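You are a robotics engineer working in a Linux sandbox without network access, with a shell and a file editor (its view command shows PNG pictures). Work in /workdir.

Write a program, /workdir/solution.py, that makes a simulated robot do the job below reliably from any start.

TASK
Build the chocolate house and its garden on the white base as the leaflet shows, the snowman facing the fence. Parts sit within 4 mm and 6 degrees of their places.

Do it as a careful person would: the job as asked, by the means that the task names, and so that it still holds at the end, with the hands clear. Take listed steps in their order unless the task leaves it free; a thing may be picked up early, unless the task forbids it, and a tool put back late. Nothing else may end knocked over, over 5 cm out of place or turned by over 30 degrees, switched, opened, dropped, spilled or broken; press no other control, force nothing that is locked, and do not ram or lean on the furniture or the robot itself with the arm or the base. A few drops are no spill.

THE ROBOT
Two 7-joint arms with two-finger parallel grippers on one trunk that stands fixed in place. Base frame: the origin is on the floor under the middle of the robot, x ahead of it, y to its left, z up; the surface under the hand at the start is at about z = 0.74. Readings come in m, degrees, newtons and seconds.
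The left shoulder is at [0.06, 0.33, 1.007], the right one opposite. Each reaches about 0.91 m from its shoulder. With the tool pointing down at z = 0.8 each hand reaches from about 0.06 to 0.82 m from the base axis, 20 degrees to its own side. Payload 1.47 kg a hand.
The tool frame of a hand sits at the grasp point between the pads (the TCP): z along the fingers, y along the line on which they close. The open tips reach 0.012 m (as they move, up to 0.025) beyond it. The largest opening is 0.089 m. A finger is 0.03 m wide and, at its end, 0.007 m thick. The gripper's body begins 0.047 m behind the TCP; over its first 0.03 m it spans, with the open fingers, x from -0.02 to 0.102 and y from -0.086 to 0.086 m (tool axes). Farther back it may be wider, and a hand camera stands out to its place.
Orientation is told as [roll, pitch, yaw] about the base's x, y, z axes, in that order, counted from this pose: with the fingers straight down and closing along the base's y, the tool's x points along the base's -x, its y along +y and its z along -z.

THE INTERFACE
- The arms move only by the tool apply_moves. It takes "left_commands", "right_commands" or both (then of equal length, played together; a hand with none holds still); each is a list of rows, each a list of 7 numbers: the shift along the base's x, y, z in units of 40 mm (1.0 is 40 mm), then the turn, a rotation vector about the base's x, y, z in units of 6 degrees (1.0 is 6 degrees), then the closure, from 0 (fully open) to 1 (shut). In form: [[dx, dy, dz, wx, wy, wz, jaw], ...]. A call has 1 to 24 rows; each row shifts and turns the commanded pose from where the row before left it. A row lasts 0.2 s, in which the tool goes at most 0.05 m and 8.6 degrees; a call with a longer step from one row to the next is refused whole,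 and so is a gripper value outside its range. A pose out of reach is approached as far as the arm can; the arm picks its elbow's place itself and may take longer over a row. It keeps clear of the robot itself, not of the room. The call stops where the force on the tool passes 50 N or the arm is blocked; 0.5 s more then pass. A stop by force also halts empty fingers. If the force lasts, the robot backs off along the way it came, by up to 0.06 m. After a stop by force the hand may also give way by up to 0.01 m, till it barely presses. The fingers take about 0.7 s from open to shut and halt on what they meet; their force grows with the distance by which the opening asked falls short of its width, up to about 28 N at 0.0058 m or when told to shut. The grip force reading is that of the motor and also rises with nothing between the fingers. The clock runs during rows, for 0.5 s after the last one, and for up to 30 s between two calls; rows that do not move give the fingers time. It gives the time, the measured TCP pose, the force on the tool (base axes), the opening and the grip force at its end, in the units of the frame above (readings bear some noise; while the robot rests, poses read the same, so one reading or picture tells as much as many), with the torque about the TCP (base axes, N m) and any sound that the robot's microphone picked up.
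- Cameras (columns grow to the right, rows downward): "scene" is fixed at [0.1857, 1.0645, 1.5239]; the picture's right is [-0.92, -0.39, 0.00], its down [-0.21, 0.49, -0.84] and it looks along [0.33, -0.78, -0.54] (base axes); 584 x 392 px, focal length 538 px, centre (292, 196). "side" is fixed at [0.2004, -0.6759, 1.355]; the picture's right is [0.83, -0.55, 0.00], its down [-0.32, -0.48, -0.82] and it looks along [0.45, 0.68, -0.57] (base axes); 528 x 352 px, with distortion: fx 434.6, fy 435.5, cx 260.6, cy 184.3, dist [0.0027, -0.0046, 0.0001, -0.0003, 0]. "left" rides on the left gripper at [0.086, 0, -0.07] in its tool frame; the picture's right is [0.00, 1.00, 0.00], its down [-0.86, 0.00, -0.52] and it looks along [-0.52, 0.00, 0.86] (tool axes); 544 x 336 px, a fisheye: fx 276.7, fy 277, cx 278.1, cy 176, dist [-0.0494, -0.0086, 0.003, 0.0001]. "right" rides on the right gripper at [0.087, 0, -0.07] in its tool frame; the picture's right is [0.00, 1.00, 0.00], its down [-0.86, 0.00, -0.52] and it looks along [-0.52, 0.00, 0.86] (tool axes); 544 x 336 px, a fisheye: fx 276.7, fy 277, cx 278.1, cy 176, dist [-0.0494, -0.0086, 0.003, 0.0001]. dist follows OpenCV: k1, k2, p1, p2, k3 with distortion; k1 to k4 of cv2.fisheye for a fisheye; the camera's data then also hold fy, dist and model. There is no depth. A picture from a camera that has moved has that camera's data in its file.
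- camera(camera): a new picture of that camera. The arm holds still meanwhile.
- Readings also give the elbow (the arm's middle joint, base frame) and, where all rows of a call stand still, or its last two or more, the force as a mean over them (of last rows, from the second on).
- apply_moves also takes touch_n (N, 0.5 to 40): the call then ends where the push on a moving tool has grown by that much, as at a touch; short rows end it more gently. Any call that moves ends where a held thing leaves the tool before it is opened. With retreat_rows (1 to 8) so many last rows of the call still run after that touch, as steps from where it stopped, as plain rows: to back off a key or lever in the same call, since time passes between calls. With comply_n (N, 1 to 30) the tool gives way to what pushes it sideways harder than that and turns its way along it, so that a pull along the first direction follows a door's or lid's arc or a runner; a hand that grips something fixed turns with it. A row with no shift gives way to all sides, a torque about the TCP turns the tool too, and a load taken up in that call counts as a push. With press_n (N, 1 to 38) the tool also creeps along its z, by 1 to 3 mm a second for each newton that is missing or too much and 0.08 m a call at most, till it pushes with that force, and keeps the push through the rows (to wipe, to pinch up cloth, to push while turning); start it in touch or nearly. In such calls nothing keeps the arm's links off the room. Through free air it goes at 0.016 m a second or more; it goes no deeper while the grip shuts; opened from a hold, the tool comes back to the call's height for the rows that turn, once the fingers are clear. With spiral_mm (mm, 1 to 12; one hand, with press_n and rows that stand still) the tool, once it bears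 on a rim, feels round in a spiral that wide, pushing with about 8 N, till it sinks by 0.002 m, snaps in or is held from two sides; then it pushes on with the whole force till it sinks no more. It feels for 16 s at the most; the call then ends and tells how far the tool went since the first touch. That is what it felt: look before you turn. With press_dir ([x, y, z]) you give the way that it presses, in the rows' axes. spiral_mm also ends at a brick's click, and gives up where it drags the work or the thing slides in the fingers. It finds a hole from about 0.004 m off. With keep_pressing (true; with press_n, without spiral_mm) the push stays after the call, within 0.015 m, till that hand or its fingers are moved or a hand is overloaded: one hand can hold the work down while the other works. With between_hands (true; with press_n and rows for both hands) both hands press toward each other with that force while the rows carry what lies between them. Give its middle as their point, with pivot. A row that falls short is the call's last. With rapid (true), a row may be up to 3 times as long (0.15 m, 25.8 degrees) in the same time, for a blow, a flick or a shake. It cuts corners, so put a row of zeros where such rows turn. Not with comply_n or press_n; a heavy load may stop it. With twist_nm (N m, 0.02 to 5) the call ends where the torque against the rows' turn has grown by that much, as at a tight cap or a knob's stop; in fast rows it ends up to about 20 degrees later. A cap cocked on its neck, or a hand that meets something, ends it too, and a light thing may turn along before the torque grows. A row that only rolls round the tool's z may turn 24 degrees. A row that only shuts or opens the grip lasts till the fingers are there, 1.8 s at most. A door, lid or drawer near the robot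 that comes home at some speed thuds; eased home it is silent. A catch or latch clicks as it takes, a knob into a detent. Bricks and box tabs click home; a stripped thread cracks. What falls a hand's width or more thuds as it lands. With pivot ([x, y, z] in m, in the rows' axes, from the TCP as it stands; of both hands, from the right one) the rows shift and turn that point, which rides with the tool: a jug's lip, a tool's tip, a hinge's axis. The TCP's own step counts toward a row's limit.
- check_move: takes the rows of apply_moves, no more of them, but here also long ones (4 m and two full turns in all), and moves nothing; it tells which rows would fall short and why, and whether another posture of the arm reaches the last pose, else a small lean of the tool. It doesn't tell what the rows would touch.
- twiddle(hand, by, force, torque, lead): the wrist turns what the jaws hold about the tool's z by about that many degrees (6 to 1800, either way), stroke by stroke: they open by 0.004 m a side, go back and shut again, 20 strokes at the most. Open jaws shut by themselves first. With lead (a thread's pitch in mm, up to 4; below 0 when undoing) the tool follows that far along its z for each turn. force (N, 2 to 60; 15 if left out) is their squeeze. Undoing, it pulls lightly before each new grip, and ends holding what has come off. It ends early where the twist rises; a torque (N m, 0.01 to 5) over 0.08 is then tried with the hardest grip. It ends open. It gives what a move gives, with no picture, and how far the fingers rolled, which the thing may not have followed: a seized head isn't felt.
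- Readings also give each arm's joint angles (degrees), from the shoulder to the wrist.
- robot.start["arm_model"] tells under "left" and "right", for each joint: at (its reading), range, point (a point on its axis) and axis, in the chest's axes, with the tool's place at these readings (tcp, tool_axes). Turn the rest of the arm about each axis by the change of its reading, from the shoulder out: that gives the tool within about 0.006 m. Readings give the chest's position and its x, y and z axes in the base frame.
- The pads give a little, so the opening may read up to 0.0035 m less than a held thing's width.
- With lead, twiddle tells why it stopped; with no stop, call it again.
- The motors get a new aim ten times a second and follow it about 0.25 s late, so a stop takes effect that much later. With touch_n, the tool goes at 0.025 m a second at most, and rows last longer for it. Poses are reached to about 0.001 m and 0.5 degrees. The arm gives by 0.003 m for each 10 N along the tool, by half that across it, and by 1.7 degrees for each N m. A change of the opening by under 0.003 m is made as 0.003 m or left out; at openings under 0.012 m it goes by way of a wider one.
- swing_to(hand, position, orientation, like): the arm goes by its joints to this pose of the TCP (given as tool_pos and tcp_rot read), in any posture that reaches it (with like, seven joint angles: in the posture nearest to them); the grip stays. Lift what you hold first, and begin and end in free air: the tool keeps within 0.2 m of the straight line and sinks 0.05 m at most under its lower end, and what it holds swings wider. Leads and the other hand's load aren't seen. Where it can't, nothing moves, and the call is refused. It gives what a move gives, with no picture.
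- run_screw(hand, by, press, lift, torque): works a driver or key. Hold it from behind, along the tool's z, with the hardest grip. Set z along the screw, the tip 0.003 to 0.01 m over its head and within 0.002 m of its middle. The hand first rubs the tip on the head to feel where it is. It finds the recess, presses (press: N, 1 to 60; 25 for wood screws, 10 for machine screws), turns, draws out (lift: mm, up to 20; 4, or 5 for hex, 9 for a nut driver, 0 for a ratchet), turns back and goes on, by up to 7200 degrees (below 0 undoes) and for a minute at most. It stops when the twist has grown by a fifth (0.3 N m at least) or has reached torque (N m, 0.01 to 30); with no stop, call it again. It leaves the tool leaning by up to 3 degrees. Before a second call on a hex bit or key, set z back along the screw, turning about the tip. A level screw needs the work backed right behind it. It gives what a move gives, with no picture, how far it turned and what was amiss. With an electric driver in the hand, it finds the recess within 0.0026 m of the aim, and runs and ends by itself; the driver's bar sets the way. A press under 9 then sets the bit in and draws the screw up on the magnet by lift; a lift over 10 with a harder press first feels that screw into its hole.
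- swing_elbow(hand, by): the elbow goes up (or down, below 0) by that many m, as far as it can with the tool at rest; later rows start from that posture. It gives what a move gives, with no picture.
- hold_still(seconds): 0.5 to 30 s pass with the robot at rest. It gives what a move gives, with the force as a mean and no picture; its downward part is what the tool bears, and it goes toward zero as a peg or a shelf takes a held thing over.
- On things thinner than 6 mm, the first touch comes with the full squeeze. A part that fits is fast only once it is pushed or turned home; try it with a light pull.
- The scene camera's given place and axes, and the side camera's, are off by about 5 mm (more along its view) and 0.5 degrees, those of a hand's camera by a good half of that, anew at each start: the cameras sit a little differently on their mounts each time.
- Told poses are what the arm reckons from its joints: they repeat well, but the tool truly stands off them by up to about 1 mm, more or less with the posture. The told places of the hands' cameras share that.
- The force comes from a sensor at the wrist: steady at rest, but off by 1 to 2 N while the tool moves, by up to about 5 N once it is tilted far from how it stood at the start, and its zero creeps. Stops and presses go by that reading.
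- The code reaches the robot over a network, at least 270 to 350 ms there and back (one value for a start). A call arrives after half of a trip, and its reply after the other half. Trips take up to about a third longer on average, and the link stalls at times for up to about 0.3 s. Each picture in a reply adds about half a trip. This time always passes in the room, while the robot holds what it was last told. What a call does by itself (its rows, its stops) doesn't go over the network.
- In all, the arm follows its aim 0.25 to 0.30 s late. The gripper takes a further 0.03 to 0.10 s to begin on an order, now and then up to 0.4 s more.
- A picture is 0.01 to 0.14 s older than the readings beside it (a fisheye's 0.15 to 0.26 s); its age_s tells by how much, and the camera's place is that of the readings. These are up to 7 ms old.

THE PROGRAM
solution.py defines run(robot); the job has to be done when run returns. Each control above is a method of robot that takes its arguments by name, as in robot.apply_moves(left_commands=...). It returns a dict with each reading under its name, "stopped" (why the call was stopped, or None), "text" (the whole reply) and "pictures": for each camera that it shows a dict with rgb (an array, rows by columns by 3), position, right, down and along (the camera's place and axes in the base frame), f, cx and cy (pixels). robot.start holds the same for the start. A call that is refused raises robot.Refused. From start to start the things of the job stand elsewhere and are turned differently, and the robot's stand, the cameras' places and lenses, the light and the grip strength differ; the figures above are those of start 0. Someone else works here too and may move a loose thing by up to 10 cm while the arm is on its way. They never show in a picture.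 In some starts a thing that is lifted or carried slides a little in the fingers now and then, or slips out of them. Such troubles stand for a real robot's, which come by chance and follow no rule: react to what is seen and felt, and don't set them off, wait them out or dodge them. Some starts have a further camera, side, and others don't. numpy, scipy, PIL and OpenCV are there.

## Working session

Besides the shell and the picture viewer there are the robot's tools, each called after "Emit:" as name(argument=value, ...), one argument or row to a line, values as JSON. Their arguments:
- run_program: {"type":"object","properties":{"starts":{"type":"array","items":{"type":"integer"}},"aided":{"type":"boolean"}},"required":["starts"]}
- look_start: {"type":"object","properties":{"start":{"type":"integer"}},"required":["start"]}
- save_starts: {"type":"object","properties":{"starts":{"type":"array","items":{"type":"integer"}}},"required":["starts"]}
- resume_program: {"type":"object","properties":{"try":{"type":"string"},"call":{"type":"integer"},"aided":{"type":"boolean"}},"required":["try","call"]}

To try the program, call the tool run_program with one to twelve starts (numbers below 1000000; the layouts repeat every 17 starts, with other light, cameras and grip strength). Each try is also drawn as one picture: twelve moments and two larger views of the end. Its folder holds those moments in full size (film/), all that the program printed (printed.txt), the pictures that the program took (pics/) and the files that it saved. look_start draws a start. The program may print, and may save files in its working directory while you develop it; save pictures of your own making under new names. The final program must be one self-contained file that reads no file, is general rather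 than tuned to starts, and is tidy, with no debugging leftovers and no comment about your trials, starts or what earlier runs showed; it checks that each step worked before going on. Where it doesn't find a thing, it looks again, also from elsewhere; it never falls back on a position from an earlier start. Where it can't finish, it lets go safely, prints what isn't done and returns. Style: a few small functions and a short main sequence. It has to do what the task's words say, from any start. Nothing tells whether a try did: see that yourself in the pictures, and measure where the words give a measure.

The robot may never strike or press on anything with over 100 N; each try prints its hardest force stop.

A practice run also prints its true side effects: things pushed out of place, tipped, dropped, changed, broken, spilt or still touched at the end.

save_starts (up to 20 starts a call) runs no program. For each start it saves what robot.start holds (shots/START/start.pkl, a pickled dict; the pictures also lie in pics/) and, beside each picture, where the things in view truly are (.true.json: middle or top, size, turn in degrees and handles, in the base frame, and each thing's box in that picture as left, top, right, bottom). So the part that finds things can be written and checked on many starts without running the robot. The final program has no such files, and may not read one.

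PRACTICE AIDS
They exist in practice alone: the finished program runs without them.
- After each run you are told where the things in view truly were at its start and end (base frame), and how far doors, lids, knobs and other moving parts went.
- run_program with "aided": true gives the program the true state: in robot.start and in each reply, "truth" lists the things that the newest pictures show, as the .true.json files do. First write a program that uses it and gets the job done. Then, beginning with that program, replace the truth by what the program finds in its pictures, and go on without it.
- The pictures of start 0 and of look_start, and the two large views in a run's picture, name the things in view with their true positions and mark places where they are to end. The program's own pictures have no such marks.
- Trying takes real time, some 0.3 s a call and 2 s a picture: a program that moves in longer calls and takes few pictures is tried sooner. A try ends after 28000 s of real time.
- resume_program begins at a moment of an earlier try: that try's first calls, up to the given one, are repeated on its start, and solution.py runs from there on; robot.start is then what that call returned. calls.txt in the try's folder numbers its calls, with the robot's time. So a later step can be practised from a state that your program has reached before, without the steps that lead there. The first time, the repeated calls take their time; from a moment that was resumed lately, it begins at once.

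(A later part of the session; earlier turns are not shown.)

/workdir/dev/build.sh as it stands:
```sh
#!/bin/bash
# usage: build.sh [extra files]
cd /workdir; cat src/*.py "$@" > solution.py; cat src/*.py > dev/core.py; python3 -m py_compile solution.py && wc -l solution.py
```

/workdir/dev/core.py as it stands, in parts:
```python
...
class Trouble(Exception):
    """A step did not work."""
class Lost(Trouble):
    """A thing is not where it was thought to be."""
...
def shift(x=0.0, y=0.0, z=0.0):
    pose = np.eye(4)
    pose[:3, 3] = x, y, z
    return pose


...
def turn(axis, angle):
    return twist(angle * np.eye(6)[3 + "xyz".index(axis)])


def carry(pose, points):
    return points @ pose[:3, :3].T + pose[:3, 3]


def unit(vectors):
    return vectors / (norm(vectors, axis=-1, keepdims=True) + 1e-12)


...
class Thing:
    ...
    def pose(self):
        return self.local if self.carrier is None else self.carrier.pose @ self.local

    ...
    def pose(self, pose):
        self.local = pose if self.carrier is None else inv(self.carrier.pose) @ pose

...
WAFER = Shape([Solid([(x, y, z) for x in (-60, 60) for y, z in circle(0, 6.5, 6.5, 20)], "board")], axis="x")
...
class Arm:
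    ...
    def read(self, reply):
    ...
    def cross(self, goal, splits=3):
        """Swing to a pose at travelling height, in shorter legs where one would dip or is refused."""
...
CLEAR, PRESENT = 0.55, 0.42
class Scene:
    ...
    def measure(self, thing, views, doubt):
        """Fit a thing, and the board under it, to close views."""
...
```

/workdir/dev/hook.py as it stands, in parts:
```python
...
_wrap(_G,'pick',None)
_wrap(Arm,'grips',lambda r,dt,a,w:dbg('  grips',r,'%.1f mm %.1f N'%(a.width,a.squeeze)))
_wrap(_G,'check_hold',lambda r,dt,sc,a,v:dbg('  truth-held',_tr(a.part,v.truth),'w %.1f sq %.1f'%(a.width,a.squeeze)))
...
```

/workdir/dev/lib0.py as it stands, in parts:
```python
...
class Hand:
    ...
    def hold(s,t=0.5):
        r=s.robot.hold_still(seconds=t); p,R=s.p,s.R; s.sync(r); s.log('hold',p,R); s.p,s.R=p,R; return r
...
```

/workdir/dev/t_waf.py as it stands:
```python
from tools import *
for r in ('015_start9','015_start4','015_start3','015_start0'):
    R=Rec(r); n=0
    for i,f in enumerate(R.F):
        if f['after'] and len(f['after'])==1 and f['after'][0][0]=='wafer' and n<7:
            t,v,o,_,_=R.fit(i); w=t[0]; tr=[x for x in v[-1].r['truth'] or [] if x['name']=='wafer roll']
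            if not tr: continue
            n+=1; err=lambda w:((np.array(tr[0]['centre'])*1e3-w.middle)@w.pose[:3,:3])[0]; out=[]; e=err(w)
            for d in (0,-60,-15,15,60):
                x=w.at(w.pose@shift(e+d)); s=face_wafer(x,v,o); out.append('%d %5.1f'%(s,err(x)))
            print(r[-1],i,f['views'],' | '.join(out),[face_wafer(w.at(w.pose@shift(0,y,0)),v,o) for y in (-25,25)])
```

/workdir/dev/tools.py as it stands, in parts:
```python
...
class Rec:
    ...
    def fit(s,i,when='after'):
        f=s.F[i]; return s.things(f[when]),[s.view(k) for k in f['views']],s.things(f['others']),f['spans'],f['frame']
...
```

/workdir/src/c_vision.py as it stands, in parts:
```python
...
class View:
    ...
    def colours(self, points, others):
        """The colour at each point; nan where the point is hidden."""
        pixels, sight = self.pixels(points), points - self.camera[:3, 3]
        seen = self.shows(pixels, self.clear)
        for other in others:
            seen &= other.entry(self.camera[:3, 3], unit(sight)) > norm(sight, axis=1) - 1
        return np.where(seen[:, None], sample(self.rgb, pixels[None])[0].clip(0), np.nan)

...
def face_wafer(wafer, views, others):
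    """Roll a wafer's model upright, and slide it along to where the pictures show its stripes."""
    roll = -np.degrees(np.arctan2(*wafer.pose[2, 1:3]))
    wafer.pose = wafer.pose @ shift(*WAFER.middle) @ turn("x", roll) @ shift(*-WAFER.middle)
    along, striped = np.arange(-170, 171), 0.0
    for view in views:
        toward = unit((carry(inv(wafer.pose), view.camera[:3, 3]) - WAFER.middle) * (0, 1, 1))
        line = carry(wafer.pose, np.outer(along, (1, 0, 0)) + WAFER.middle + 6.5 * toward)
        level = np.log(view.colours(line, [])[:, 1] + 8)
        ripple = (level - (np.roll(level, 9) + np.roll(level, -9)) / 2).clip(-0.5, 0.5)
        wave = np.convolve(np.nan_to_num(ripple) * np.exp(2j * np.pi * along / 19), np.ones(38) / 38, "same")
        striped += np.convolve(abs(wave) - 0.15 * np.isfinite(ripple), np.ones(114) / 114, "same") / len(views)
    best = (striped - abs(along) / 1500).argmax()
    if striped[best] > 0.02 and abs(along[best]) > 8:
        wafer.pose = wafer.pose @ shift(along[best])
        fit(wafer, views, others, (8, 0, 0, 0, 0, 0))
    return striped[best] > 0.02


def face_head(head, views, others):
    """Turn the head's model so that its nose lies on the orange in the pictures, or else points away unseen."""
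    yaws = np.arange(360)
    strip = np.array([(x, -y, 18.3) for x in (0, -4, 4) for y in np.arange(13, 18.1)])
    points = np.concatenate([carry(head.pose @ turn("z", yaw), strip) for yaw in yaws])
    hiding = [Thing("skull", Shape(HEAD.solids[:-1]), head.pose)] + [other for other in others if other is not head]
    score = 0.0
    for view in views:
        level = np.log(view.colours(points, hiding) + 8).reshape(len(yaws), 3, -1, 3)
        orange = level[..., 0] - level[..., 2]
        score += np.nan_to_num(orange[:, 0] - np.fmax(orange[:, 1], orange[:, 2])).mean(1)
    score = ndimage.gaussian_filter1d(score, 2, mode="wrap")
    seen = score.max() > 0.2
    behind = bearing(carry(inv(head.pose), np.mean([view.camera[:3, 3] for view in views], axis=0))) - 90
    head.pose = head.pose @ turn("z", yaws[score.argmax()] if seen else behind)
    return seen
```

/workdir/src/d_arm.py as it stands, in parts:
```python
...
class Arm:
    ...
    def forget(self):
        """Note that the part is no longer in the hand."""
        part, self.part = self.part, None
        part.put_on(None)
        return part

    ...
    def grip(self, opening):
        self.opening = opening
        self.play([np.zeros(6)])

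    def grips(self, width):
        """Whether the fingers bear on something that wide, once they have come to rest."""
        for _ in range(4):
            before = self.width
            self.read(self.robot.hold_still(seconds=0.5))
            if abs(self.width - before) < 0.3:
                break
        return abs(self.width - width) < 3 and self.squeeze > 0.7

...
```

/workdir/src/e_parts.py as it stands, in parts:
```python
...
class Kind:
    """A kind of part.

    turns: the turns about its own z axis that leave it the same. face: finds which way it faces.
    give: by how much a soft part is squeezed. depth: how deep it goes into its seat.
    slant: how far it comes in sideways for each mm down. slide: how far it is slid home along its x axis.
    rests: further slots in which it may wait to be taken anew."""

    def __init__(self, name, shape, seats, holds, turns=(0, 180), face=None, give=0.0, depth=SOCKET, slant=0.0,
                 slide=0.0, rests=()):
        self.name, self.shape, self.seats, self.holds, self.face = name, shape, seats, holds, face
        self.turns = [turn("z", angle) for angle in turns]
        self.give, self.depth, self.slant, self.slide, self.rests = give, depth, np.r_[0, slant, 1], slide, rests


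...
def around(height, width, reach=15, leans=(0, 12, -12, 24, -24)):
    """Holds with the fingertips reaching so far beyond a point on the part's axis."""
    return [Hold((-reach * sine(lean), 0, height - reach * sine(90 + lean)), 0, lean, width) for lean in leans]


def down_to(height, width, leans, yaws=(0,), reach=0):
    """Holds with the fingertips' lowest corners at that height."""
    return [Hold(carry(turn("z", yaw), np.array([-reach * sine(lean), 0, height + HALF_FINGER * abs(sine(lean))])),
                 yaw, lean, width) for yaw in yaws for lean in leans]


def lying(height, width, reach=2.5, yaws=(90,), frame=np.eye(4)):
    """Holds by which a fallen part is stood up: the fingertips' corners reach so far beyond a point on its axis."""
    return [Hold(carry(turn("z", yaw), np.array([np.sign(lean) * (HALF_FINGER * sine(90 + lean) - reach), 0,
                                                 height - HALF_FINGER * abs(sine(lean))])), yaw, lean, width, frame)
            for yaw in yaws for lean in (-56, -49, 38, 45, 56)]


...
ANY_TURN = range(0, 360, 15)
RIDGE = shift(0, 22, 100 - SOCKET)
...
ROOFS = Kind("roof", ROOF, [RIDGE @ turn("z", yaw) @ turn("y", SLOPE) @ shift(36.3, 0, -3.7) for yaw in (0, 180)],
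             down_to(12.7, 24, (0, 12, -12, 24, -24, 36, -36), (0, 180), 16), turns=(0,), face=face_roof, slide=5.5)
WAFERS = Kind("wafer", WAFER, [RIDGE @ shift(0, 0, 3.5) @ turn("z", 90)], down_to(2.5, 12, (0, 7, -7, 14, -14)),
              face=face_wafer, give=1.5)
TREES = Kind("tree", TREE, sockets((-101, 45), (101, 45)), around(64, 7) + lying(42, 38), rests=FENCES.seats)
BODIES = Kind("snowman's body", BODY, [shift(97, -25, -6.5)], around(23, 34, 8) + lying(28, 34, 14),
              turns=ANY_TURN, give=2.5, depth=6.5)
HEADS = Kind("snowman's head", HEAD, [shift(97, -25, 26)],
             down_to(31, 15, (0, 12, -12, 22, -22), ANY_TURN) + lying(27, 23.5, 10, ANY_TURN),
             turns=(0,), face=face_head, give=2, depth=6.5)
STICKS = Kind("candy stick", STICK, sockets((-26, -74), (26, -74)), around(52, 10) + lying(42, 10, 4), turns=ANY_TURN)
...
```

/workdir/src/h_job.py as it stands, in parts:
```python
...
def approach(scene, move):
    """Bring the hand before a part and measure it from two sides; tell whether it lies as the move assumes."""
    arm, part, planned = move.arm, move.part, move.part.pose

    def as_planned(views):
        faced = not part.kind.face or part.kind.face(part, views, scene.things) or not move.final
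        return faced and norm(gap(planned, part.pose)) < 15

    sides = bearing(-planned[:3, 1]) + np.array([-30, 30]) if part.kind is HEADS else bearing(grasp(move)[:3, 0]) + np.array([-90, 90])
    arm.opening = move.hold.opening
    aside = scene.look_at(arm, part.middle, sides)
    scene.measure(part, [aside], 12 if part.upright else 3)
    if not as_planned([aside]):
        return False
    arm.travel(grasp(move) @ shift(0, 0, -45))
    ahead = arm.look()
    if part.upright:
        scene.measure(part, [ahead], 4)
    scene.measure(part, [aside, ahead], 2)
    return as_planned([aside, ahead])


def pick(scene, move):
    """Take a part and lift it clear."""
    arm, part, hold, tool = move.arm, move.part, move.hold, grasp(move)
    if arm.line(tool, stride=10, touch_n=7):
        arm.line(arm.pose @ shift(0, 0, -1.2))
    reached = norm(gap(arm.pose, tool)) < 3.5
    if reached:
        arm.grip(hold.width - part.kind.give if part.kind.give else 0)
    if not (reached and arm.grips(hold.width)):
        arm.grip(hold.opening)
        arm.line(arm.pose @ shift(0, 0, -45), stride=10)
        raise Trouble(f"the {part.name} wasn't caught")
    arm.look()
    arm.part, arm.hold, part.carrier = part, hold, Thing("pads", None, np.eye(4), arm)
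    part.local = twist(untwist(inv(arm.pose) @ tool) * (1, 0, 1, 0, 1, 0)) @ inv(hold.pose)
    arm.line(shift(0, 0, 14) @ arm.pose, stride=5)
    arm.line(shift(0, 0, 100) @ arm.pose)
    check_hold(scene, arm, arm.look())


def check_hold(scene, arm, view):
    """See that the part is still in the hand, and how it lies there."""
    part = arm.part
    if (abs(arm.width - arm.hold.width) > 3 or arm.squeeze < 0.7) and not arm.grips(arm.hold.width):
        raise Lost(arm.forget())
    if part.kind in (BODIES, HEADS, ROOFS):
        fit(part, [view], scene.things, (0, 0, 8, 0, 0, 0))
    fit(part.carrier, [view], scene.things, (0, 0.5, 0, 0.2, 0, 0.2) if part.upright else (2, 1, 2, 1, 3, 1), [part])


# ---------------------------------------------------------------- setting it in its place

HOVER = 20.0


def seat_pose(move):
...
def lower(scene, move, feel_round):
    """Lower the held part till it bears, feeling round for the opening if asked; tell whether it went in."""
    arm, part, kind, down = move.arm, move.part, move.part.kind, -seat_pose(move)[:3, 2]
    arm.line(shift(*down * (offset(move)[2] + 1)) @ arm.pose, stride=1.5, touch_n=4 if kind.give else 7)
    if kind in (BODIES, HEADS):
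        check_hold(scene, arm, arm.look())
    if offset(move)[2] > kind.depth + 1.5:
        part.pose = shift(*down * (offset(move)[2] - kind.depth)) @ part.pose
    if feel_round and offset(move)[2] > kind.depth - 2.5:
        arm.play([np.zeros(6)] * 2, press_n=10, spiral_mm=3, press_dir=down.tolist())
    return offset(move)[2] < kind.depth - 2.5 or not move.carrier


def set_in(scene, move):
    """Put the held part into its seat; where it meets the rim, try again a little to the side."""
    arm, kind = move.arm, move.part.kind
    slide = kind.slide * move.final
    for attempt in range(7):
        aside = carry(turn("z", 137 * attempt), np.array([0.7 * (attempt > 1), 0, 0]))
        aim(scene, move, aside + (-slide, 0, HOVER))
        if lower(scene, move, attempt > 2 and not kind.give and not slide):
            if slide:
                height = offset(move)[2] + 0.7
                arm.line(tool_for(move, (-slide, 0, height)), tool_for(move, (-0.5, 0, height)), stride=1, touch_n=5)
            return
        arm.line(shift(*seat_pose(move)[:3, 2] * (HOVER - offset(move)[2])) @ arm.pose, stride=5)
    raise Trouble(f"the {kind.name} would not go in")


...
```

```bash
cd /workdir; python3 - <<'E'
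import re
s=open('src/c_vision.py').read()
a=s.index('    along, striped = np.arange(-170'); b=s.index('def face_head')
s=s[:a]+'''    along, striped, ends = np.arange(-180, 181), 0.0, 0.0
    for view in views:
        toward = unit((carry(inv(wafer.pose), view.camera[:3, 3]) - WAFER.middle) * (0, 1, 1))
        line = carry(wafer.pose, np.outer(along, (1, 0, 0)) + WAFER.middle + 6.5 * toward)
        level = np.log(view.colours(line, [])[:, 1] + 8)
        ripple = (level - (np.roll(level, 9) + np.roll(level, -9)) / 2).clip(-0.5, 0.5)
        wave = np.convolve(np.nan_to_num(ripple) * np.exp(2j * np.pi * along / 19), np.ones(38) / 38, "same")
        striped += np.convolve(abs(wave) - 0.15 * np.isfinite(ripple), np.ones(114) / 114, "same") / len(views)
        plain = ndimage.grey_closing(np.nan_to_num(level), 13) + 0 * level
        step = ndimage.gaussian_filter1d(np.nan_to_num(abs(np.roll(plain, 2) - np.roll(plain, -2))).clip(0, 0.3), 1)
        ends += (np.roll(step, 60) + np.roll(step, -60)) / len(views)
    best = (striped + 0.2 * ends - abs(along) / 5000).argmax()
    if striped[best] > 0.02 and abs(along[best]) > 3:
        wafer.pose = wafer.pose @ shift(along[best])
    return striped[best] > 0.02


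'''+s[b:]
s=s.replace('show its stripes."""','show its stripes and ends."""')
open('src/c_vision.py','w').write(s)
E
dev/build.sh; dev/py dev/t_waf.py | sed 's/np.//g'
```

```text
1372 solution.py
9 189 [69] 1   0.0 | 1   1.0 | 1   1.0 | 1   1.0 | 1   1.0 [False_, False_]
9 192 [70] 1   0.0 | 1   0.0 | 1   0.0 | 1   0.0 | 1   0.0 [False_, False_]
9 195 [69, 70] 1   0.0 | 1   0.0 | 1   0.0 | 1   0.0 | 1   0.0 [False_, False_]
9 196 [72] 1 -11.0 | 1 -11.0 | 1 -11.0 | 1 -11.0 | 1 -11.0 [False_, False_]
9 197 [73] 1   0.0 | 1  -1.0 | 1  -1.0 | 1  -1.0 | 1  -1.0 [True_, False_]
9 200 [74] 1   0.0 | 1  -1.0 | 1  -1.0 | 1  -1.0 | 1  -1.0 [False_, False_]
9 203 [75] 1   9.0 | 1   9.0 | 1   9.0 | 1   9.0 | 1   9.0 [False_, False_]
4 150 [55] 1   0.0 | 1   2.0 | 1   2.0 | 1   2.0 | 1   2.0 [False_, False_]
4 153 [56] 1   0.0 | 1   1.0 | 1   1.0 | 1   1.0 | 1   1.0 [False_, False_]
4 156 [55, 56] 1  -0.0 | 1   1.0 | 1   1.0 | 1   1.0 | 1   1.0 [False_, False_]
4 159 [57] 1  -0.0 | 1   2.0 | 1   2.0 | 1 -28.0 | 1 -28.0 [False_, False_]
4 162 [58] 1   0.0 | 1   2.0 | 1   2.0 | 1   2.0 | 1   2.0 [False_, False_]
4 165 [57, 58] 1  -0.0 | 1   2.0 | 1   2.0 | 1   2.0 | 1   2.0 [False_, False_]
4 168 [59] 1   0.0 | 1   3.0 | 1   3.0 | 1   3.0 | 1 -28.0 [False_, False_]
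3 146 [55] 1   0.0 | 1   3.0 | 1   3.0 | 1 -15.0 | 1 -16.0 [False_, False_]
3 149 [56] 1   0.0 | 1   0.0 | 1   0.0 | 1  -1.0 | 1  -1.0 [False_, False_]
3 152 [55, 56] 1  -0.0 | 1   0.0 | 1   0.0 | 1  -0.0 | 1  -0.0 [False_, False_]
3 153 [58] 1   0.0 | 1  -1.0 | 1  -1.0 | 1  -1.0 | 1  -1.0 [False_, True_]
3 154 [59] 1  -0.0 | 1  -1.0 | 1  -1.0 | 1 -47.0 | 1 -48.0 [False_, True_]
3 157 [60] 1  -0.0 | 1  -1.0 | 1  -1.0 | 1 -48.0 | 1 -75.0 [False_, False_]
3 160 [61] 1 -17.0 | 1 -17.0 | 1 -17.0 | 1 -15.0 | 1 -17.0 [False_, False_]
0 133 [48] 1  -0.0 | 1  -0.0 | 1  -0.0 | 1  -0.0 | 1  -0.0 [False_, False_]
0 136 [49] 1  -0.0 | 1   1.0 | 1   1.0 | 1   1.0 | 1   1.0 [False_, False_]
0 139 [48, 49] 1  -0.0 | 1   0.0 | 1  -0.0 | 1   0.0 | 1   0.0 [False_, False_]
0 142 [50] 1  -0.0 | 1   1.0 | 1   1.0 | 1   1.0 | 1   1.0 [False_, False_]
0 145 [51] 1  -0.0 | 1   1.0 | 1   1.0 | 1 -10.0 | 1 -10.0 [False_, False_]
0 148 [50, 51] 1   0.0 | 1   1.0 | 1   1.0 | 1   1.0 | 1   1.0 [False_, False_]
0 151 [52] 1  -0.0 | 1   1.0 | 1   1.0 | 1   1.0 | 1   1.0 [False_, False_]
```

```bash
cd /workdir; cat > /tmp/a.py <<'E'
from tools import *
rows=[]
for r,ids in (('015_start9',(189,192,196,200,203)),('015_start4',(150,159,162,168)),('015_start3',(146,149,153,154,157,160)),('015_start0',(133,145))):
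    R=Rec(r)
    for i in ids:
        t,v,o,_,_=R.fit(i); w=t[0]; v=v[0]; tr=[x for x in v.r['truth'] or [] if x['name']=='wafer roll'][0]
        w.pose=w.pose@shift(((np.array(tr['centre'])*1e3-w.middle)@w.pose[:3,:3])[0])
        toward = unit((carry(inv(w.pose), v.camera[:3, 3]) - WAFER.middle) * (0, 1, 1)); side=np.cross(toward,(1,0,0))
        al=np.arange(-130,130,.25); ac=np.arange(-7,7,.33)
        P=al[None,:,None]*np.array([1,0,0])+WAFER.middle+ac[:,None,None]*side+np.sqrt((6.5**2-ac**2).clip(0))[:,None,None]*toward
        c=v.colours(carry(w.pose,P.reshape(-1,3)),[]).reshape(len(ac),len(al),3); im=np.ascontiguousarray(np.where(np.isnan(c),(0,0,255),c).clip(0,255).astype(np.uint8)[...,::-1])
        im[:5,[280,760]]=(0,255,0); cv2.putText(im,'%s %d'%(r[-1],i),(0,20),0,.6,(0,255,255),2); rows+= [im,im[:3]*0]
cv2.imwrite('/workdir/v/m1.png',np.vstack(rows))
E
dev/py /tmp/a.py
```

```text
Traceback (most recent call last):
  File "/tmp/a.py", line 11, in <module>
    c=v.colours(carry(w.pose,P.reshape(-1,3)),[]).reshape(len(ac),len(al),3); im=np.ascontiguousarray(np.where(np.isnan(c),(0,0,255),c).clip(0,255).astype(np.uint8)[...,::-1])
      ~~~~~~~~~^^^^^^^^^^^^^^^^^^^^^^^^^^^^^^^^^^
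  File "/workdir/dev/core.py", line 345, in colours
    return np.where(seen[:, None], sample(self.rgb, pixels[None])[0].clip(0), np.nan)
                                   ~~~~~~^^^^^^^^^^^^^^^^^^^^^^^^
  File "/workdir/dev/core.py", line 297, in sample
    return cv2.remap(image, pixels[..., 0], pixels[..., 1], cv2.INTER_CUBIC, borderMode=cv2.BORDER_REPLICATE)
           ~~~~~~~~~^^^^^^^^^^^^^^^^^^^^^^^^^^^^^^^^^^^^^^^^^^^^^^^^^^^^^^^^^^^^^^^^^^^^^^^^^^^^^^^^^^^^^^^^^
cv2.error: OpenCV(4.12.0) /io/opencv/modules/imgproc/src/imgwarp.cpp:1713: error: (-215:Assertion failed) dst.cols < SHRT_MAX && dst.rows < SHRT_MAX && src.cols < SHRT_MAX && src.rows < SHRT_MAX in function 'remap'
```

```bash
cd /workdir; sed -i 's/c=v.colours(carry(w.pose,P.reshape(-1,3)),\[\]).reshape(len(ac),len(al),3)/c=np.array([v.colours(carry(w.pose,p),[]) for p in P])/' /tmp/a.py; dev/py /tmp/a.py && echo ok
```

```text
ok
```

View /workdir/v/m1.png

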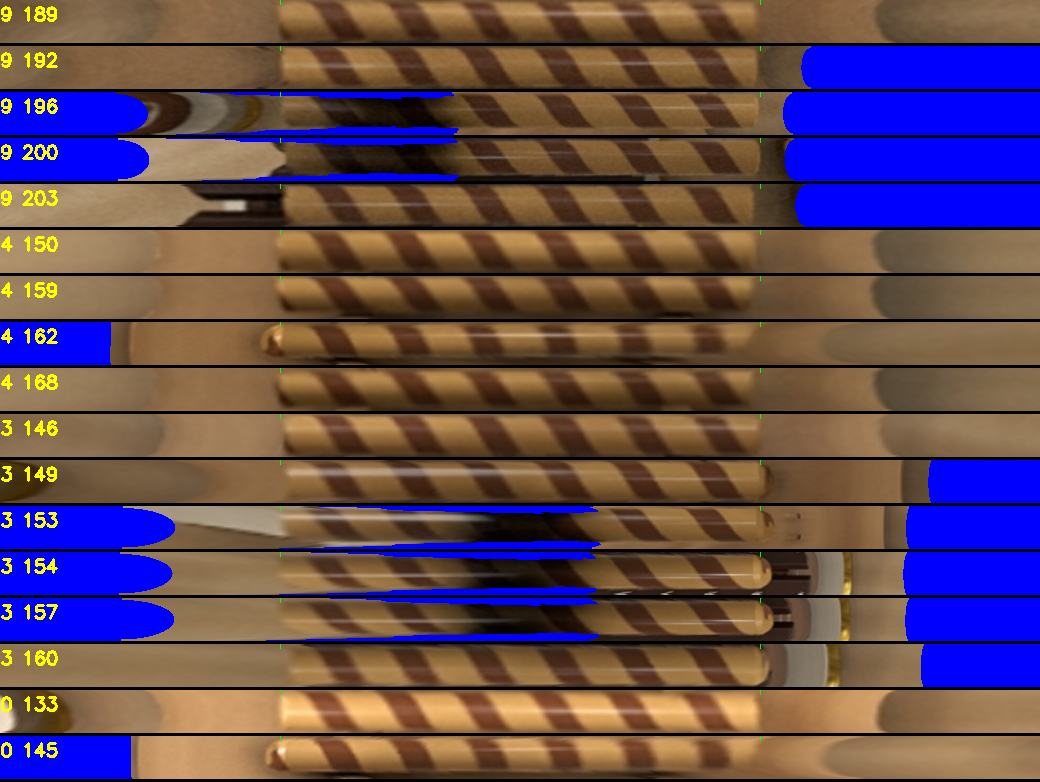

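```bash
cd /workdir; python3 - <<'E'
import re
s=open('src/c_vision.py').read()
a=s.index('    along, striped, ends = np.arange(-180'); b=s.index('def face_head')
s=s[:a]+'''    along, dark = np.arange(-180, 181), []
    for view in views:
        toward = unit((carry(inv(wafer.pose), view.camera[:3, 3]) - WAFER.middle) * (0, 1, 1))
        line = carry(wafer.pose, np.outer(along, (1, 0, 0)) + WAFER.middle + 6.5 * toward)
        level = np.log(view.colours(line, [])[:, 1] + 8)
        dark.append(np.nan_to_num(np.minimum(np.roll(level, 9), np.roll(level, -9)) - level).clip(0, 0.3) / 0.3)
    stripe = ndimage.gaussian_filter1d(np.mean(dark, axis=0), 2)
    striped = np.mean([np.roll(stripe, x) for x in (-47, -28, -9, 9, 28, 47)], axis=0)
    best = (striped - abs(along) / 1000).argmax()
    if striped[best] > 0.4 and abs(along[best]) > 6:
        wafer.pose = wafer.pose @ shift(along[best])
        fit(wafer, views, others, (4, 0, 0, 0, 0, 0))
    return striped[best] > 0.4


'''+s[b:]
s=s.replace('show its stripes and ends."""','show its six stripes."""')
open('src/c_vision.py','w').write(s)
E
dev/build.sh; sed -i 's/    return striped\[best\] > 0.4/    return striped[best]/' dev/core.py; sed -i "s/out.append('%d %5.1f'/out.append('%.2f %5.1f'/; s/\[face_wafer(w.at(w.pose@shift(0,y,0)),v,o) for y in (-25,25)\]/np.array([face_wafer(w.at(w.pose@shift(0,y,0)),v,o) for y in (-25,25)])/" dev/t_waf.py; dev/py dev/t_waf.py | sed 's/np.//g'
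```

```text
1370 solution.py
9 189 [69] 0.95   0.0 | 0.95   0.3 | 0.95   0.3 | 0.95   0.3 | 0.95   0.3 [0.23 0.09]
9 192 [70] 0.94   0.0 | 0.94   1.0 | 0.94   1.0 | 0.94   1.0 | 0.94   1.0 [0.08 0.02]
9 195 [69, 70] 0.48   0.0 | 0.49  30.0 | 0.49  30.0 | 0.48   1.1 | 0.48   1.1 [0.09 0.05]
9 196 [72] 0.81   0.0 | 0.81   0.5 | 0.81   0.5 | 0.81   0.5 | 0.81   0.5 [0.  0.3]
9 197 [73] 0.78   0.0 | 0.78   0.2 | 0.78   0.2 | 0.78   0.2 | 0.78   0.2 [0.23 0.23]
9 200 [74] 0.88   0.0 | 0.88   0.2 | 0.88   0.2 | 0.88   0.2 | 0.88   0.2 [0.15 0.12]
9 203 [75] 0.95  13.9 | 0.95  13.9 | 0.95  15.0 | 0.93  -1.1 | 0.93  -1.1 [0.27 0.3 ]
4 150 [55] 0.95   0.0 | 0.95   0.9 | 0.95   0.9 | 0.95   0.9 | 0.95   0.9 [0.12 0.06]
4 153 [56] 0.94   0.0 | 0.94   0.7 | 0.94   0.7 | 0.94   0.7 | 0.94   0.7 [0.16 0.08]
4 156 [55, 56] 0.95  -0.0 | 0.95   0.7 | 0.95   0.7 | 0.95   0.7 | 0.95   0.7 [0.12 0.03]
4 159 [57] 0.95  -0.0 | 0.95   2.6 | 0.95   2.6 | 0.95   2.6 | 0.95   2.6 [0.11 0.07]
4 162 [58] 0.95   0.0 | 0.95  -4.6 | 0.95  -4.6 | 0.95  -4.6 | 0.95  -4.6 [0.06 0.06]
4 165 [57, 58] 0.93  -0.0 | 0.93   0.6 | 0.93   0.6 | 0.93   0.6 | 0.93   0.6 [0.04 0.04]
4 168 [59] 0.95   0.0 | 0.95   1.8 | 0.95   1.8 | 0.95   1.8 | 0.95   1.8 [0.13 0.06]
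3 146 [55] 0.96   0.0 | 0.96  -0.6 | 0.96  -0.6 | 0.96  -0.6 | 0.96  -0.6 [0.33 0.05]
3 149 [56] 0.95   0.0 | 0.95  -0.3 | 0.95  -0.3 | 0.95  -0.3 | 0.95  -0.3 [0.16 0.12]
3 152 [55, 56] 0.95  -0.0 | 0.95  -0.4 | 0.95  -0.4 | 0.95  -0.4 | 0.95  -0.4 [0.19 0.02]
3 153 [58] 0.67   0.0 | 0.67   0.1 | 0.67   0.1 | 0.67   0.1 | 0.67   0.1 [0.01 0.5 ]
3 154 [59] 0.67  -0.0 | 0.67   0.9 | 0.67   0.9 | 0.66 -15.0 | 0.63 -60.0 [0.12 0.13]
3 157 [60] 0.63  -0.0 | 0.63   0.4 | 0.63   0.4 | 0.63   0.4 | 0.62 -60.0 [0.17 0.16]
3 160 [61] 0.94   0.0 | 0.94  -4.8 | 0.94  -4.8 | 0.94  -4.8 | 0.94  -4.8 [0.43 0.21]
0 133 [48] 0.94  -0.0 | 0.94   0.2 | 0.94   0.2 | 0.94   0.2 | 0.94   0.2 [0.3  0.19]
0 136 [49] 0.95  -0.0 | 0.95   0.3 | 0.95   0.3 | 0.95   0.3 | 0.95   0.3 [0.07 0.05]
0 139 [48, 49] 0.93  -0.0 | 0.93   0.1 | 0.93   0.1 | 0.93   0.1 | 0.93   0.1 [0.08 0.06]
0 142 [50] 0.94  -0.0 | 0.94   0.1 | 0.94   0.1 | 0.94   0.1 | 0.94   0.1 [0.31 0.19]
0 145 [51] 0.95  -0.0 | 0.95  -2.0 | 0.95  -2.0 | 0.95  -2.0 | 0.95  -2.0 [0.07 0.07]
0 148 [50, 51] 0.94   0.0 | 0.94   1.3 | 0.94   1.3 | 0.94   1.3 | 0.94   1.3 [0.05 0.05]
0 151 [52] 0.94  -0.0 | 0.94   0.6 | 0.94   0.6 | 0.94   0.6 | 0.94   0.6 [0.32 0.18]
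```

```bash
cd /workdir; python3 - <<'E'
import re
def sub(f,a,b,c=1):
    s=open(f).read(); assert a in s,(f,a); open(f,'w').write(s.replace(a,b) if c==0 else s.replace(a,b,c))
s=open('src/c_vision.py').read()
a=s.index('    along, dark = np.arange(-180'); b=s.index('def face_head')
s=s[:a]+'''    along = np.arange(-180, 181)
    toward = unit((carry(inv(wafer.pose), views[0].camera[:3, 3]) - WAFER.middle) * (0, 1, 1))
    line = carry(wafer.pose, np.outer(along, (1, 0, 0)) + WAFER.middle + 6.5 * toward)
    level = np.log(views[0].colours(line, [])[:, 1] + 8)
    dark = np.nan_to_num(np.minimum(np.roll(level, 9), np.roll(level, -9)) - level).clip(0, 0.3) / 0.3
    striped = np.mean([np.roll(ndimage.gaussian_filter1d(dark, 2), x) for x in (-47, -28, -9, 9, 28, 47)], axis=0)
    if striped.max() > max(0.5, striped[abs(along) < 5].max() + 0.08):
        wafer.pose = wafer.pose @ shift(along[striped.argmax()])
    return striped.max() > 0.4


'''+s[b:]
s=s.replace('to where the pictures show its six stripes."""','to where the first view shows its six stripes."""')
open('src/c_vision.py','w').write(s)

sub('src/e_parts.py','''    give: by how much a soft part is squeezed. depth: how deep it goes into its seat.''','''    soft: it must not be squeezed. depth: how deep it goes into its seat.''')
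sub('src/e_parts.py','face=None, give=0.0,','face=None, soft=False,')
sub('src/e_parts.py','self.give, self.depth, self.slant, self.slide, self.rests = give,','self.soft, self.depth, self.slant, self.slide, self.rests = soft,')
sub('src/e_parts.py','''[RIDGE @ shift(0, 0, 3.5) @ turn("z", 90)], down_to(2.5, 12, (0, 7, -7, 14, -14)),
              face=face_wafer, give=1.5)''','''[RIDGE @ shift(0, 0, 2) @ turn("z", 90)], down_to(2.5, 12.05, (0, 7, -7, 14, -14)),
              face=face_wafer, soft=True)''')
sub('src/e_parts.py','''[shift(97, -25, -6.5)], around(23, 34, 8) + lying(28, 34, 14),
              turns=ANY_TURN, give=2.5, depth=6.5)''','''[shift(97, -25, -9.5)], around(23, 33, 8) + lying(28, 33, 14),
              turns=ANY_TURN, soft=True, depth=9.5)''')
sub('src/e_parts.py','shift(97, -25, 26)','shift(97, -25, 21.3)')
sub('src/e_parts.py','lying(27, 23.5, 10, ANY_TURN)','lying(27, 23, 10, ANY_TURN)')
sub('src/e_parts.py','face=face_head, give=2, depth=6.5)','face=face_head, soft=True, depth=8)')
sub('src/h_job.py','''    scene.measure(part, [aside, ahead], 2)
    return as_planned([aside, ahead])''','''    scene.measure(part, [ahead, aside], 2)
    return as_planned([ahead, aside])''')
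sub('src/h_job.py','''        arm.grip(hold.width - part.kind.give if part.kind.give else 0)
    if not (reached and arm.grips(hold.width)):''','''        arm.grip(hold.width - min(0.6, 0.5 * sum(part.setbacks.values())) if part.kind.soft else 0)
    if not (reached and (arm.grips(hold.width) or part.kind.soft)):''')
sub('src/h_job.py','''    if (abs(arm.width - arm.hold.width) > 3 or arm.squeeze < 0.7) and not arm.grips(arm.hold.width):
        raise Lost(arm.forget())
    if part.kind in (BODIES, HEADS, ROOFS):
        fit(part, [view], scene.things, (0, 0, 8, 0, 0, 0))
    fit(part.carrier, [view], scene.things, (0, 0.5, 0, 0.2, 0, 0.2) if part.upright else (2, 1, 2, 1, 3, 1), [part])
''','''    if part.kind in (BODIES, HEADS, ROOFS):
        fit(part, [view], scene.things, (0, 0, 8, 0, 0, 0))
    share = fit(part.carrier, [view], scene.things, (0, 0.5, 0, 0.2, 0, 0.2) if part.upright else (2, 1, 2, 1, 3, 1), [part])
    if part.kind.soft:
        held = face_wafer(part, [view], scene.things) if part.kind is WAFERS else share > PRESENT
    else:
        held = abs(arm.width - arm.hold.width) < 3 or arm.grips(arm.hold.width)
    if not held:
        raise Lost(arm.forget())
''')
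sub('src/h_job.py','touch_n=4 if kind.give else 7','touch_n=4 if kind.soft else 7')
sub('src/h_job.py','not kind.give and','not kind.soft and')
sub('src/d_arm.py','''        return abs(self.width - width) < 3 and self.squeeze > 0.7''','''        return abs(self.width - width) < 3''')
E
grep -n "give\|squeeze" src/*.py; grep -h "placed" runs/015_start[39]/log.txt | grep "tilt 90"; grep -h -B2 "placed.*tilt 90" runs/015_start[39]/log.txt | grep -v fit | cut -c1-120;  grep -h "lowered" runs/015_start3/log.txt | head -8; dev/build.sh; dev/py dev/t_waf.py | sed 's/np.//g' | cut -c1-90 | awk 'NR%2'
```

```text
src/a_geometry.py:40:    """The pose given by a shift and a rotation vector."""
src/a_geometry.py:191:    """A convex outline in x and z, given thickness along y."""
src/d_arm.py:75:        self.squeeze = reply[self.side + "_grip_force"]
src/e_parts.py:21:    soft: it must not be squeezed. depth: how deep it goes into its seat.
504 placed [ 0.31 -0.33  0.    0.    0.   -0.09] truth [ 0.5 -0.2 -2.1] tilt 90 dyaw -89.6
624 placed [ 0.37 -0.18  0.    0.    0.   -0.03] truth [29.8 -0.4 -2.4] tilt 90 dyaw -89.5
501 set [-0.34 -0.09 -0.64  0.02 -0.11  0.11]
504 placed [ 0.31 -0.33  0.    0.    0.   -0.09] truth [ 0.5 -0.2 -2.1] tilt 90 dyaw -89.6
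--
621 set [-0.19  0.35 -0.44  0.08  0.05  0.06]
624 placed [ 0.37 -0.18  0.    0.    0.   -0.03] truth [29.8 -0.4 -2.4] tilt 90 dyaw -89.5
214 lowered True [ 0.61  0.12  1.11 -0.    0.08  0.05] [-2.8  0.6  4.3]
266 lowered True [0.61 0.06 0.02 0.35 0.03 0.09] [-0.6 -0.4  1. ]
326 lowered True [ 0.31  0.09 -0.89 -0.03  0.18 -0.01] [-0.4 -0.3  0.2]
383 lowered True [-5.51 -0.33 -0.29 -0.23 -0.15 -0.09] [-0.5  0.  -1.3]
444 lowered True [-5.15 -0.06 -1.2  -0.19 -0.01  0.18] [-0.7  0.3 -1.9]
501 lowered True [-0.34 -0.09 -0.64  0.02 -0.11  0.11] [-1.1  0.5 -0.3]
566 lowered True [ 0.34 -0.12 -1.1  -0.03 -0.01  0.02] [ 0.5 -0.1  0.3]
623 lowered True [-0.15  0.78 -0.13  0.35  0.19  0.08] [0.9 0.1 0.7]
1370 solution.py
9 189 [69] 1.00   0.0 | 1.00  -2.0 | 1.00  -2.0 | 1.00  -2.0 | 1.00  -2.0 [False False]
9 195 [69, 70] 1.00  28.0 | 1.00  28.0 | 1.00  28.0 | 1.00  28.0 | 1.00  28.0 [False False
9 197 [73] 1.00   0.0 | 1.00  -2.0 | 1.00  -2.0 | 1.00  -2.0 | 1.00  -2.0 [False False]
9 203 [75] 1.00  -0.0 | 1.00  17.0 | 1.00  15.0 | 1.00  17.0 | 1.00  17.0 [False False]
4 153 [56] 1.00   0.0 | 1.00   0.0 | 1.00   0.0 | 1.00  -0.0 | 1.00   0.0 [False False]
4 159 [57] 1.00  -0.0 | 1.00  -3.0 | 1.00  -3.0 | 1.00  -3.0 | 1.00  -3.0 [False False]
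4 165 [57, 58] 1.00  -0.0 | 1.00  -2.0 | 1.00  -2.0 | 1.00  -2.0 | 1.00  -2.0 [False False
3 146 [55] 1.00   0.0 | 1.00  -3.0 | 1.00  -3.0 | 1.00  -3.0 | 1.00  -3.0 [False False]
3 152 [55, 56] 1.00  -0.0 | 1.00  -3.0 | 1.00  -3.0 | 1.00  -3.0 | 1.00  -3.0 [False False
3 154 [59] 1.00  -0.0 | 1.00   0.0 | 1.00  -0.0 | 1.00 -15.0 | 1.00 -60.0 [False False]
3 160 [61] 1.00   0.0 | 1.00  -1.0 | 1.00  -1.0 | 1.00 -15.0 | 1.00  -1.0 [ True False]
0 136 [49] 1.00  -0.0 | 1.00  -1.0 | 1.00  -1.0 | 1.00  -1.0 | 1.00  -1.0 [False False]
0 142 [50] 1.00  -0.0 | 1.00  -1.0 | 1.00  -1.0 | 1.00  -1.0 | 1.00  -1.0 [False False]
0 148 [50, 51] 1.00   0.0 | 1.00  -1.0 | 1.00  -1.0 | 1.00  -1.0 | 1.00  -1.0 [False False
```

```bash
cd /workdir; python3 - <<'E'
def sub(f,a,b,c=1):
    s=open(f).read(); assert a in s,(f,a); open(f,'w').write(s.replace(a,b) if c==0 else s.replace(a,b,c))
sub('src/c_vision.py','(-47, -28, -9, 9, 28, 47)','range(-46, 50, 19)')
sub('src/e_parts.py','RIDGE @ shift(0, 0, 2) @','RIDGE @ shift(0, 0, 3.2) @')
sub('src/d_arm.py','''        self.squeeze = reply[self.side + "_grip_force"]\n''','')
sub('dev/hook.py','a.squeeze',"_ROB[0].last[a.side+'_grip_force']",0)
E
dev/build.sh; dev/py dev/t_waf.py | sed 's/np.//g' | cut -c1-50 | awk 'NR%4==1'
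cat > dev/limit.py <<'E'


_p=plan
def plan(*a):
    if _CLOCK[0]>1700: raise Trouble('out of time')
    return _p(*a)
E
dev/build.sh dev/hook.py dev/limit.py
```

```text
1369 solution.py
9 189 [69] 1.00   0.0 | 1.00  -3.0 | 1.00  -3.0 | 
9 197 [73] 1.00   0.0 | 1.00  -3.0 | 1.00  -3.0 | 
4 153 [56] 1.00   0.0 | 1.00  -2.0 | 1.00  -2.0 | 
4 165 [57, 58] 1.00  -0.0 | 1.00  -4.0 | 1.00  -4.
3 152 [55, 56] 1.00  -0.0 | 1.00  -4.0 | 1.00  -4.
3 160 [61] 1.00   0.0 | 1.00  -3.0 | 1.00  -3.0 | 
0 142 [50] 1.00  -0.0 | 1.00  -2.0 | 1.00  -2.0 | 
1470 solution.py
```

```bash
cd /workdir; sed -i 's/range(-46, 50, 19)/range(-49, 47, 19)/' src/c_vision.py; dev/build.sh; dev/py dev/t_waf.py | sed 's/np.//g' | cut -c1-50 | awk 'NR%4==1'; dev/build.sh dev/hook.py dev/limit.py
```

```text
1369 solution.py
9 189 [69] 1.00   0.0 | 1.00   0.0 | 1.00   0.0 | 
9 197 [73] 1.00   0.0 | 1.00   0.0 | 1.00   0.0 | 
4 153 [56] 1.00   0.0 | 1.00   1.0 | 1.00   1.0 | 
4 165 [57, 58] 1.00  -0.0 | 1.00  -1.0 | 1.00  -1.
3 152 [55, 56] 1.00  -0.0 | 1.00  -1.0 | 1.00  -1.
3 160 [61] 1.00   0.0 | 1.00   0.0 | 1.00  -0.0 | 
0 142 [50] 1.00  -0.0 | 1.00   1.0 | 1.00   1.0 | 
1470 solution.py
```

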